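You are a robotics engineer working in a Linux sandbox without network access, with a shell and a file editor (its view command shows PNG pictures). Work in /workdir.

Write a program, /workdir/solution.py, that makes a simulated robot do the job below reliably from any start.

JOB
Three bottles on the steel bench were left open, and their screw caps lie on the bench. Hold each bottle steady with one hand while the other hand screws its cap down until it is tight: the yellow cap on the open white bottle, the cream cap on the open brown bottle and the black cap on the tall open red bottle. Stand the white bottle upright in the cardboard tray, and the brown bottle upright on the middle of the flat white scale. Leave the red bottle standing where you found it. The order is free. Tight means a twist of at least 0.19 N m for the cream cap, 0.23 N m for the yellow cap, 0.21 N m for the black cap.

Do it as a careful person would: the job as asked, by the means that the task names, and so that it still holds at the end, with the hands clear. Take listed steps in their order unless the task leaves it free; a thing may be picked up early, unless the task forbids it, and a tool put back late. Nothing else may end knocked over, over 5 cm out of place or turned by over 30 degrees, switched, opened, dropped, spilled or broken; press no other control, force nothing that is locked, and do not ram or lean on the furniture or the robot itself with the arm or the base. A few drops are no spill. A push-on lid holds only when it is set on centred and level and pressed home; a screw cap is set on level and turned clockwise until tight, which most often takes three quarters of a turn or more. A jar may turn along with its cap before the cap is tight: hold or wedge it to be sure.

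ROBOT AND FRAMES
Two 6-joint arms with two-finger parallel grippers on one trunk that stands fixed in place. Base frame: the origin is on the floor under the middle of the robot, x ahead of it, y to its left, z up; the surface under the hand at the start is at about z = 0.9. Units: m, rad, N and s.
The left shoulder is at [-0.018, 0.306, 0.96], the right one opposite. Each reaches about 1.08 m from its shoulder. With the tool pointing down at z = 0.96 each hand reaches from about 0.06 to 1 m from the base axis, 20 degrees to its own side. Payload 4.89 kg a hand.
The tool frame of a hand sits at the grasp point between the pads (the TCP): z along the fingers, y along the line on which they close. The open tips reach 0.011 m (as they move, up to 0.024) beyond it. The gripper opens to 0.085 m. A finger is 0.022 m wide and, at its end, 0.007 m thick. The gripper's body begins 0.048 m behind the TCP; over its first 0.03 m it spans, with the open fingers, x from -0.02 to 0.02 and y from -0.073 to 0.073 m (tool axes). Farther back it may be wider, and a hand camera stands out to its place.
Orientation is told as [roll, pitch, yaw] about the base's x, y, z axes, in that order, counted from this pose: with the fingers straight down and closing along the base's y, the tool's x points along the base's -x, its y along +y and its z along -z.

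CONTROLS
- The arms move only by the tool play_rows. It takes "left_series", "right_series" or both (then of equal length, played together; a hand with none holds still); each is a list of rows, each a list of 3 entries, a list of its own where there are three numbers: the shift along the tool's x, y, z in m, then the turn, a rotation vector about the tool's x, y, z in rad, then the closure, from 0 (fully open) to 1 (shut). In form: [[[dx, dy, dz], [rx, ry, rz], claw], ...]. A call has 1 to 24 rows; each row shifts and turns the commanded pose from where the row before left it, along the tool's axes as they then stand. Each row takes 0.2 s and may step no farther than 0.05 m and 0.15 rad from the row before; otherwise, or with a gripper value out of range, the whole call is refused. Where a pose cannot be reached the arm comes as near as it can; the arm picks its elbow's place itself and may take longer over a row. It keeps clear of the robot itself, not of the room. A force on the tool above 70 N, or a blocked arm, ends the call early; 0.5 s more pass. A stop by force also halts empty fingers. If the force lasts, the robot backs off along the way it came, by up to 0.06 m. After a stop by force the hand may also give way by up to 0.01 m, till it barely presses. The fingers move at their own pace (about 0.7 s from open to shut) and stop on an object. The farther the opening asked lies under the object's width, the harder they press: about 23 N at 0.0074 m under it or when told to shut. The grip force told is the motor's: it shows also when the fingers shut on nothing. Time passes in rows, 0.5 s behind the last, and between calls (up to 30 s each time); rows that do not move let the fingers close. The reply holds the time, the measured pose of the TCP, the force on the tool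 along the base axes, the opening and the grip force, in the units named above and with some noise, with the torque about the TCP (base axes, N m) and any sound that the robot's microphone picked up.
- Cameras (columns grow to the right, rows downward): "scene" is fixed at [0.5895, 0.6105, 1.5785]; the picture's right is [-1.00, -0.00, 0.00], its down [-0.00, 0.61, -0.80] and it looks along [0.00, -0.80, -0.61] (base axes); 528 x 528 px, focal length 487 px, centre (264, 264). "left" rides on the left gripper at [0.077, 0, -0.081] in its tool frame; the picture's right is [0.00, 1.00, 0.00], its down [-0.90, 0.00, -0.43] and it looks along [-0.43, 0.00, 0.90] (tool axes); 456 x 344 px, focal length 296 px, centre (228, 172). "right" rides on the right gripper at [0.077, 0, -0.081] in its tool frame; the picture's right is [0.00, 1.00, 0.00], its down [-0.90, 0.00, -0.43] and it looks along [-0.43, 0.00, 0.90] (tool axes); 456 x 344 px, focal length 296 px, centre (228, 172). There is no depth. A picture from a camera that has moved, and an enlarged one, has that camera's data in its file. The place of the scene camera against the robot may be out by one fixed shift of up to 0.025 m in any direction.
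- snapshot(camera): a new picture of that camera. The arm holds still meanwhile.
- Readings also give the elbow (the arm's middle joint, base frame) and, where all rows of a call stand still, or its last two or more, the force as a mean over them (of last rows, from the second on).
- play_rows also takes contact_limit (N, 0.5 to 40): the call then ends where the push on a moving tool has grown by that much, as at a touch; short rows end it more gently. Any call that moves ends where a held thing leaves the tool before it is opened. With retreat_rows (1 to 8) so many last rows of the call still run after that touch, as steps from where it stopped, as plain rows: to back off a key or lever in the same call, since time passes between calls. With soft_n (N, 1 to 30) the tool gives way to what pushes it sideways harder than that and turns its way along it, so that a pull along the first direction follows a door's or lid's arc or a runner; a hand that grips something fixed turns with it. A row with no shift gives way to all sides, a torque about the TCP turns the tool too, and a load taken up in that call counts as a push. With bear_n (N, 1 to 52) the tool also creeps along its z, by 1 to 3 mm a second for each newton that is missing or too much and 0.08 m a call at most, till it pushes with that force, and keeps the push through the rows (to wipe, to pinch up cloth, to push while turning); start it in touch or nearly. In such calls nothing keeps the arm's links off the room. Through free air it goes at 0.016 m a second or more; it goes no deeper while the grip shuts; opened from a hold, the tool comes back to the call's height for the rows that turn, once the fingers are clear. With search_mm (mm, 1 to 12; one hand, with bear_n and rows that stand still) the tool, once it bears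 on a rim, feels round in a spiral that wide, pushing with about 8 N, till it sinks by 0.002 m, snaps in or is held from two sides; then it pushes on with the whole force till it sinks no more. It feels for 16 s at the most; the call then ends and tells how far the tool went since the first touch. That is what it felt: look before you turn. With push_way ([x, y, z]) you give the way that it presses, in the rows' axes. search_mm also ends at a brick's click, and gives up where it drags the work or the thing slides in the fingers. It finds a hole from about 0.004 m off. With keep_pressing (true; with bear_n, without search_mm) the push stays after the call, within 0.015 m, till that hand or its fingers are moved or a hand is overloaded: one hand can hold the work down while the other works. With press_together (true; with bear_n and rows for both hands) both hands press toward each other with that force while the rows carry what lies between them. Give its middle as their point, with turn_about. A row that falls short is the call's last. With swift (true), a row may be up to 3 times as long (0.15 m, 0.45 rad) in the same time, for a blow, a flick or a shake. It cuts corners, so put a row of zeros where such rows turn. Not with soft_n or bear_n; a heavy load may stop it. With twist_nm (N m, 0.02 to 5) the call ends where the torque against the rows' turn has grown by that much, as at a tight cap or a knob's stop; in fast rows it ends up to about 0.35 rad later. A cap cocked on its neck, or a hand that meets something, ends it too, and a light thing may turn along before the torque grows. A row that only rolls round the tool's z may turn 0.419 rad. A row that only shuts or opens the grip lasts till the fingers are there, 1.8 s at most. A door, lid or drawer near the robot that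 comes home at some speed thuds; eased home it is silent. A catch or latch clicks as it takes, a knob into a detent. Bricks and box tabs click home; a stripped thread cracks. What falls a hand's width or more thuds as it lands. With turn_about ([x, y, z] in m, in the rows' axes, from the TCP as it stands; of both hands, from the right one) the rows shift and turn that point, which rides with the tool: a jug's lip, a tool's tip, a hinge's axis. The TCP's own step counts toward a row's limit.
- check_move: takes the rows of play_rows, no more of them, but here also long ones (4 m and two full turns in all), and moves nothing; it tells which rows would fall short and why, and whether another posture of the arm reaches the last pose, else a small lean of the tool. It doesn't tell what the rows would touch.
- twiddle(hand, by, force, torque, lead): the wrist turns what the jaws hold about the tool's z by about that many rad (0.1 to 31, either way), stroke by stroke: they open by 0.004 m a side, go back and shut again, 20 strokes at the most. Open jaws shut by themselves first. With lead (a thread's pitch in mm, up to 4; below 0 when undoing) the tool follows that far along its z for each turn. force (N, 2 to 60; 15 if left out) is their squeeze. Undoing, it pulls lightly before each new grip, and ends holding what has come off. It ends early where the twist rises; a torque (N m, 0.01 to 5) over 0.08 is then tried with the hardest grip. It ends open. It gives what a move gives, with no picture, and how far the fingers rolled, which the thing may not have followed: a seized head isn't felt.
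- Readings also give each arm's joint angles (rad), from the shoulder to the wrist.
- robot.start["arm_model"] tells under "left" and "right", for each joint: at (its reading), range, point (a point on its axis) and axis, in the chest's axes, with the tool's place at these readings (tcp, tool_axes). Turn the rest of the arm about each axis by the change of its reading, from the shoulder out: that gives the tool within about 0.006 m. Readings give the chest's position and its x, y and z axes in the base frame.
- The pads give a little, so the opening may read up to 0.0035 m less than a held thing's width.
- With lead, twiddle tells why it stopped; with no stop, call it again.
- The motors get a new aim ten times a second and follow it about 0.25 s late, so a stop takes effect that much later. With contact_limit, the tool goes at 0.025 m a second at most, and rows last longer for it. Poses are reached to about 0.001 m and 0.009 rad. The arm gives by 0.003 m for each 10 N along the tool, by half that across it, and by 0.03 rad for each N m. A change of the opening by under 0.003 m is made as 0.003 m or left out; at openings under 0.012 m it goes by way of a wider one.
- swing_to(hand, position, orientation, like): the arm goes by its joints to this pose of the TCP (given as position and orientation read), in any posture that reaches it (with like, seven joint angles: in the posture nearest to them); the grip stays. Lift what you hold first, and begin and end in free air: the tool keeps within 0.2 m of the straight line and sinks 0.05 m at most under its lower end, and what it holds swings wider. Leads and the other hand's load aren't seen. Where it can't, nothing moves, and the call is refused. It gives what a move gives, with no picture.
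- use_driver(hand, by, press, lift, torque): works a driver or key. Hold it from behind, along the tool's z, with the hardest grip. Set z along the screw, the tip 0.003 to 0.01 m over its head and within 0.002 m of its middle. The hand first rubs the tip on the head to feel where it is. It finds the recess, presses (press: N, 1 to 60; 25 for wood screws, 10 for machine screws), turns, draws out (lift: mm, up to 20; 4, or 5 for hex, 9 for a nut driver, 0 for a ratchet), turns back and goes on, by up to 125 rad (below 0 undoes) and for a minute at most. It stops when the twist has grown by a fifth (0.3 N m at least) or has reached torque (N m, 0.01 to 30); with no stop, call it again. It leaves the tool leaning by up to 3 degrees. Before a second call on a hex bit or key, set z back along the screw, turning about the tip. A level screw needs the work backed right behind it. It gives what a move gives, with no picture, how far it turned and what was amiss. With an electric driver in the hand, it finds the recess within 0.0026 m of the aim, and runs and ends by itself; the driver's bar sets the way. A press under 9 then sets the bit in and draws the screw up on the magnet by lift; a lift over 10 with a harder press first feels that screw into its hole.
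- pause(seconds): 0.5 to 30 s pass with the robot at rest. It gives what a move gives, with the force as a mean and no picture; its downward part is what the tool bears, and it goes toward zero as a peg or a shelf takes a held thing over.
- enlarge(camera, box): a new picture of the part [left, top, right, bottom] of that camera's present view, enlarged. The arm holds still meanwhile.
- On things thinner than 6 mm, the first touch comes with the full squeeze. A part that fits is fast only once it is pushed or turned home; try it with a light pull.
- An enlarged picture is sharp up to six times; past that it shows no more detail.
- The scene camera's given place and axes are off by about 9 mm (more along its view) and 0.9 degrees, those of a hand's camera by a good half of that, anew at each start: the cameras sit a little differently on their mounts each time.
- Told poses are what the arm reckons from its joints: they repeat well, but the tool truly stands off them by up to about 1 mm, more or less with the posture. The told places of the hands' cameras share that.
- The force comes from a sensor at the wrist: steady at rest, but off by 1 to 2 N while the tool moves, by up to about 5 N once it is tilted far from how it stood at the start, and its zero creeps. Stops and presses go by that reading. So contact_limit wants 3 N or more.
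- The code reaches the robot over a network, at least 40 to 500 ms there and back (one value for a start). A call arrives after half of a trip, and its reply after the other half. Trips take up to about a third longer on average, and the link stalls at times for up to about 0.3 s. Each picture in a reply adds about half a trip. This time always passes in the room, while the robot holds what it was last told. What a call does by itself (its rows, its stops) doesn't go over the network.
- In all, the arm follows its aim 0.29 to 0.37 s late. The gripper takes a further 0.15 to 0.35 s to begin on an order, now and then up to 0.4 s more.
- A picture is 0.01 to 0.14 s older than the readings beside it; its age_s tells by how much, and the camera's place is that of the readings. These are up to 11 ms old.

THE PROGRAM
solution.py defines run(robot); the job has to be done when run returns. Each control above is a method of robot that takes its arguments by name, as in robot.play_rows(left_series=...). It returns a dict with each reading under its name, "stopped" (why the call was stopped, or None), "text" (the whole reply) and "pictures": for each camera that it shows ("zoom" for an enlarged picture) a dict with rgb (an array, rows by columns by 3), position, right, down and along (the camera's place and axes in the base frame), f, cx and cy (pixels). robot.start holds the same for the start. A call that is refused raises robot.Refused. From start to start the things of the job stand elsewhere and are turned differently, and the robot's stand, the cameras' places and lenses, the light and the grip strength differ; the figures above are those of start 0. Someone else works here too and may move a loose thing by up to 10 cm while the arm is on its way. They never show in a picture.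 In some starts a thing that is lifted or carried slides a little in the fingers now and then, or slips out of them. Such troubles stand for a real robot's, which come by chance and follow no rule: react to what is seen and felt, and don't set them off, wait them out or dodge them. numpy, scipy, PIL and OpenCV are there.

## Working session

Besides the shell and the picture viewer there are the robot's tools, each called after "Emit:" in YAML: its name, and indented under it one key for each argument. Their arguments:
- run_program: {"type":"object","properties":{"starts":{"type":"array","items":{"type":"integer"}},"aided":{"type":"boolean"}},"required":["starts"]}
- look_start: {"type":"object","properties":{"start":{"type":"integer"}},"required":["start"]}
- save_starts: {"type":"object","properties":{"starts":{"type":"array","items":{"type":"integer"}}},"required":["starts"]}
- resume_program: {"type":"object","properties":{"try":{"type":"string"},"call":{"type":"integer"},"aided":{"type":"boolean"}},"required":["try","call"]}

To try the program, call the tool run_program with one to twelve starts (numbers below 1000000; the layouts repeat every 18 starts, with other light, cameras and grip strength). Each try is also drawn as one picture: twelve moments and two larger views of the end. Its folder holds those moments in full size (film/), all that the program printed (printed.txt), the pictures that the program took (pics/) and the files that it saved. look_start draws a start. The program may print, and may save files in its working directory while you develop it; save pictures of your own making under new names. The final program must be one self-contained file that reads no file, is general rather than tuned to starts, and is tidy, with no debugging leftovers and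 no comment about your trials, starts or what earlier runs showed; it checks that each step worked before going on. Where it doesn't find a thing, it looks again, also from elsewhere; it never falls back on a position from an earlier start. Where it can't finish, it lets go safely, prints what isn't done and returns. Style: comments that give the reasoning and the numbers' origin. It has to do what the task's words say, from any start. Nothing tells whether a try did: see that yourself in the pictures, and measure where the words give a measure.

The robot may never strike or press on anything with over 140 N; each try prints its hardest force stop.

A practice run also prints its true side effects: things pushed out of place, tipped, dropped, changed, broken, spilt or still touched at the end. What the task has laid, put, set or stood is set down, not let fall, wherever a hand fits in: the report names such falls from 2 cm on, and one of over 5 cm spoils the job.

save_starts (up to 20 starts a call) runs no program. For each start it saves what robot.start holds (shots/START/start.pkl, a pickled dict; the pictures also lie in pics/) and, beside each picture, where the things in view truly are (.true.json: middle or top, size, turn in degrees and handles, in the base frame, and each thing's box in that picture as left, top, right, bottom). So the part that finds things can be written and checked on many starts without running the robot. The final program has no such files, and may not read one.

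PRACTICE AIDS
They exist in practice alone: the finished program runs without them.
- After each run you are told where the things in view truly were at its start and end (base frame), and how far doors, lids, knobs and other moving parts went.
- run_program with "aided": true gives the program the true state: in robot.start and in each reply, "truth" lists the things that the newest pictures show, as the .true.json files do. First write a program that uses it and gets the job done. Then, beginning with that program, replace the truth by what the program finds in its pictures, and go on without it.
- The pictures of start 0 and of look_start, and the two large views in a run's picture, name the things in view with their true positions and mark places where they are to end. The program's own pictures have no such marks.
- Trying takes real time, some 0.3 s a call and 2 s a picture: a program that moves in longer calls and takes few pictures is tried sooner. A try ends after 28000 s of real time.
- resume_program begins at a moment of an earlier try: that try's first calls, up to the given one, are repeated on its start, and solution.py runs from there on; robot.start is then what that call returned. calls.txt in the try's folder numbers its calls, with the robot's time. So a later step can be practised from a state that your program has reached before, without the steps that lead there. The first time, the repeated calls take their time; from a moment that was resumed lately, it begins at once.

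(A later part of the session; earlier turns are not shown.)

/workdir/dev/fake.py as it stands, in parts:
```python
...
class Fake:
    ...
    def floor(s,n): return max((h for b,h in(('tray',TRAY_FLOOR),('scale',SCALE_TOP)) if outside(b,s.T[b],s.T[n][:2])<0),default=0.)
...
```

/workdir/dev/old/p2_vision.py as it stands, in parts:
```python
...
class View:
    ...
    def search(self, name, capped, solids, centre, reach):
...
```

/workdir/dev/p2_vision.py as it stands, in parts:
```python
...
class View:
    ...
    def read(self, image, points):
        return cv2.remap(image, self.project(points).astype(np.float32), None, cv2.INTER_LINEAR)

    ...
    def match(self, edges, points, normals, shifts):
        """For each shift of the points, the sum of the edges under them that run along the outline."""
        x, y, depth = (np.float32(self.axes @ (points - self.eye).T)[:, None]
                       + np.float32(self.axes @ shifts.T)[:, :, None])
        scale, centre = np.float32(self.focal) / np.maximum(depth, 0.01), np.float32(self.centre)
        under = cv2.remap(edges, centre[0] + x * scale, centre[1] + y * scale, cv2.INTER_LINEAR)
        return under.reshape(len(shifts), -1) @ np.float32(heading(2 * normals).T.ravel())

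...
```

View /workdir/dev/t.png

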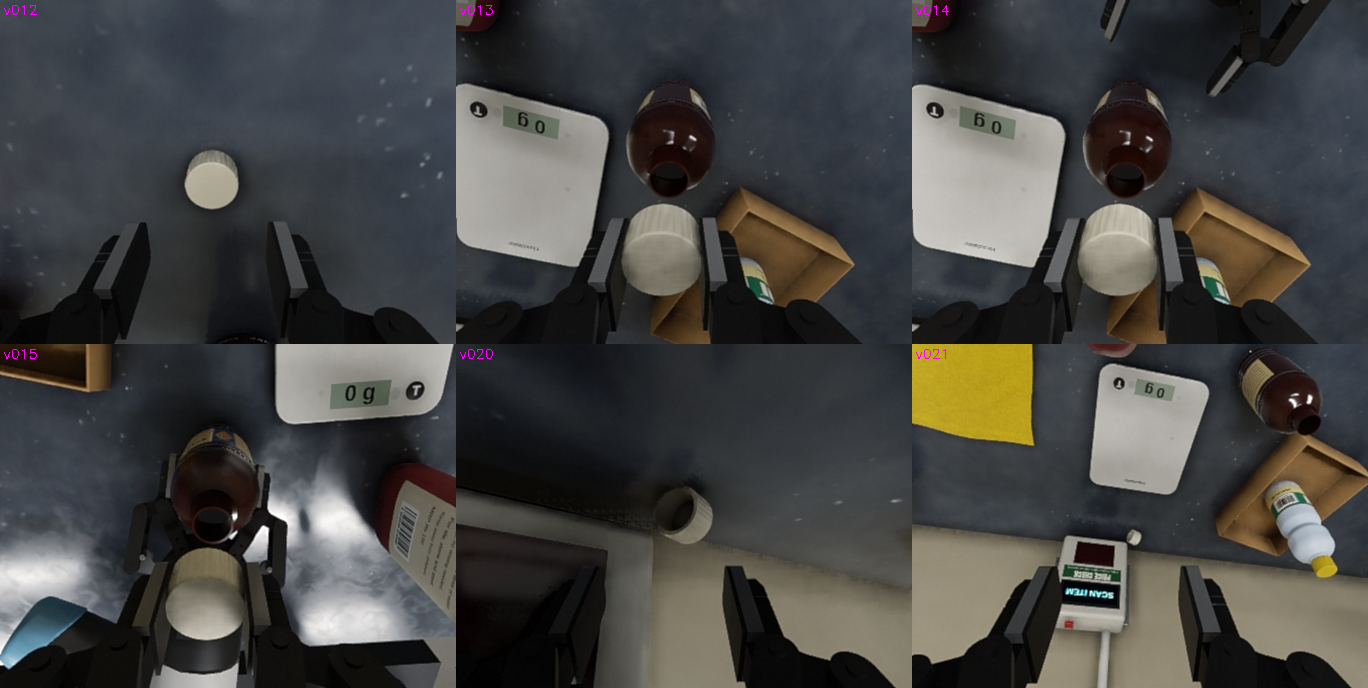

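```bash
cd /workdir && grep -l "did not close on the .* cap" runs/*/printed.txt; python3 - <<'E'
import re,glob,numpy as np,collections
H={'white':197,'brown':185,'red':266}
rows=[]
for f in sorted(glob.glob('runs/0*/log.txt')):
    if not 15<=int(f[5:8])<=33: continue
    L=open(f).read().split('\n')
    for i,l in enumerate(L):
        m=re.match(r'\s*[\d.]+ seat #\d+ \w+ (\w+)',l)
        if not m: continue
        seq=[];end='?'
        for x in L[i+1:i+9]:
            if ' screw #' in x: end='screw'; break
            if 'SETBACK' in x: end='setback'; break
            p=re.search(r"(play|ODD) \d+ \w+ (\{.*?\}).*?\[([-\d.]+), ([-\d.]+), ([-\d.]+),",x)
            if p: seq.append((('c' if 'contact_limit\': 4' in p[2] else 's' if 'search' in p[2] else 'b' if 'bear' in p[2] else 'o'),round(900+H[m[1]]+27.5-float(p[5]),1)))
        if seq and seq[0][0]=='c': rows.append((f[5:-8],m[1],seq,end))
print(len(rows))
for n in H:
    d=np.array([r[2][0][1] for r in rows if r[1]==n]); print(n,'first touch',sorted(collections.Counter(np.floor(d).astype(int).tolist()).items()))
    for k in 'bs':
        d=np.array([s[1] for r in rows if r[1]==n for s in r[2] if s[0]==k]); print(n,'after',k,sorted(collections.Counter(np.floor(d).astype(int).tolist()).items()))
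for r in rows:
    if 2<r[2][-1][1]<9.5 or r[3]!='screw': print(r)
E
```

```text
runs/039_start236/printed.txt
214
white first touch [(-1, 10), (0, 17), (12, 4), (13, 27), (14, 12), (15, 1)]
white after b [(-1, 4), (0, 16), (1, 1), (4, 1), (6, 1), (7, 2), (11, 1), (13, 1)]
white after s [(-1, 1), (12, 2), (13, 15), (14, 4)]
brown first touch [(-2, 1), (-1, 11), (0, 30), (1, 3), (2, 2), (3, 1), (6, 1), (10, 21), (11, 1)]
brown after b [(-2, 1), (-1, 6), (0, 27), (1, 4), (2, 1), (3, 1), (4, 3), (5, 2), (6, 1), (10, 2)]
brown after s [(2, 1), (9, 3), (10, 26), (11, 12), (13, 1)]
red first touch [(-2, 1), (-1, 18), (0, 22), (1, 1), (2, 1), (3, 1), (4, 2), (14, 1), (18, 1), (19, 14), (20, 4), (22, 1), (23, 1), (24, 3), (25, 1)]
red after b [(-1, 14), (0, 22), (1, 1), (4, 1), (5, 1), (6, 1), (11, 3), (12, 2), (17, 1)]
red after s [(0, 1), (18, 6), (19, 23), (20, 7), (23, 1)]
('020_start107', 'red', [('c', 0.1), ('b', 0.2), ('s', 0.0)], 'setback')
('021_start114', 'red', [('c', -0.1), ('b', 5.6)], 'screw')
('021_start123', 'brown', [('c', -0.1), ('b', 5.8)], 'screw')
('022_start125', 'brown', [('c', 6.5)], 'screw')
('022_start129', 'brown', [('c', -0.8), ('b', 4.3), ('s', 9.2)], 'screw')
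('024_start151', 'brown', [('c', 2.2), ('b', 6.4)], 'screw')
('024_start153', 'white', [('c', 0.1), ('b', 7.6)], 'screw')
('025_start154', 'brown', [('c', 0.0), ('b', 5.4)], 'screw')
('026_start168', 'white', [('c', -0.4), ('b', -0.3), ('s', -0.4)], 'setback')
('026_start176', 'white', [('c', -0.1), ('b', 7.6)], 'screw')
('026_start177', 'red', [('c', 2.5), ('b', 6.7)], 'screw')
('027_start2705', 'brown', [('c', 2.2), ('b', 2.3), ('s', 2.1)], 'setback')
('029_start185', 'white', [('c', 0.2), ('b', 6.2)], 'screw')
```

```bash
cd /workdir && cmp solution.py dev/old/final_v5.py && cmp solution.py runs/038_start247/solution.py && echo "solution.py is the file that ran the last batch"; grep -nE "open\(|pickle|imwrite|truth|print\(" solution.py; grep -l "Not done" runs/038*/printed.txt
```

```text
solution.py is the file that ran the last batch
1708:                print(f"Looking again, since {setback}.")
1727:            print(f"Not done: {TITLES[name]} {lack}, since {setback}.")
```

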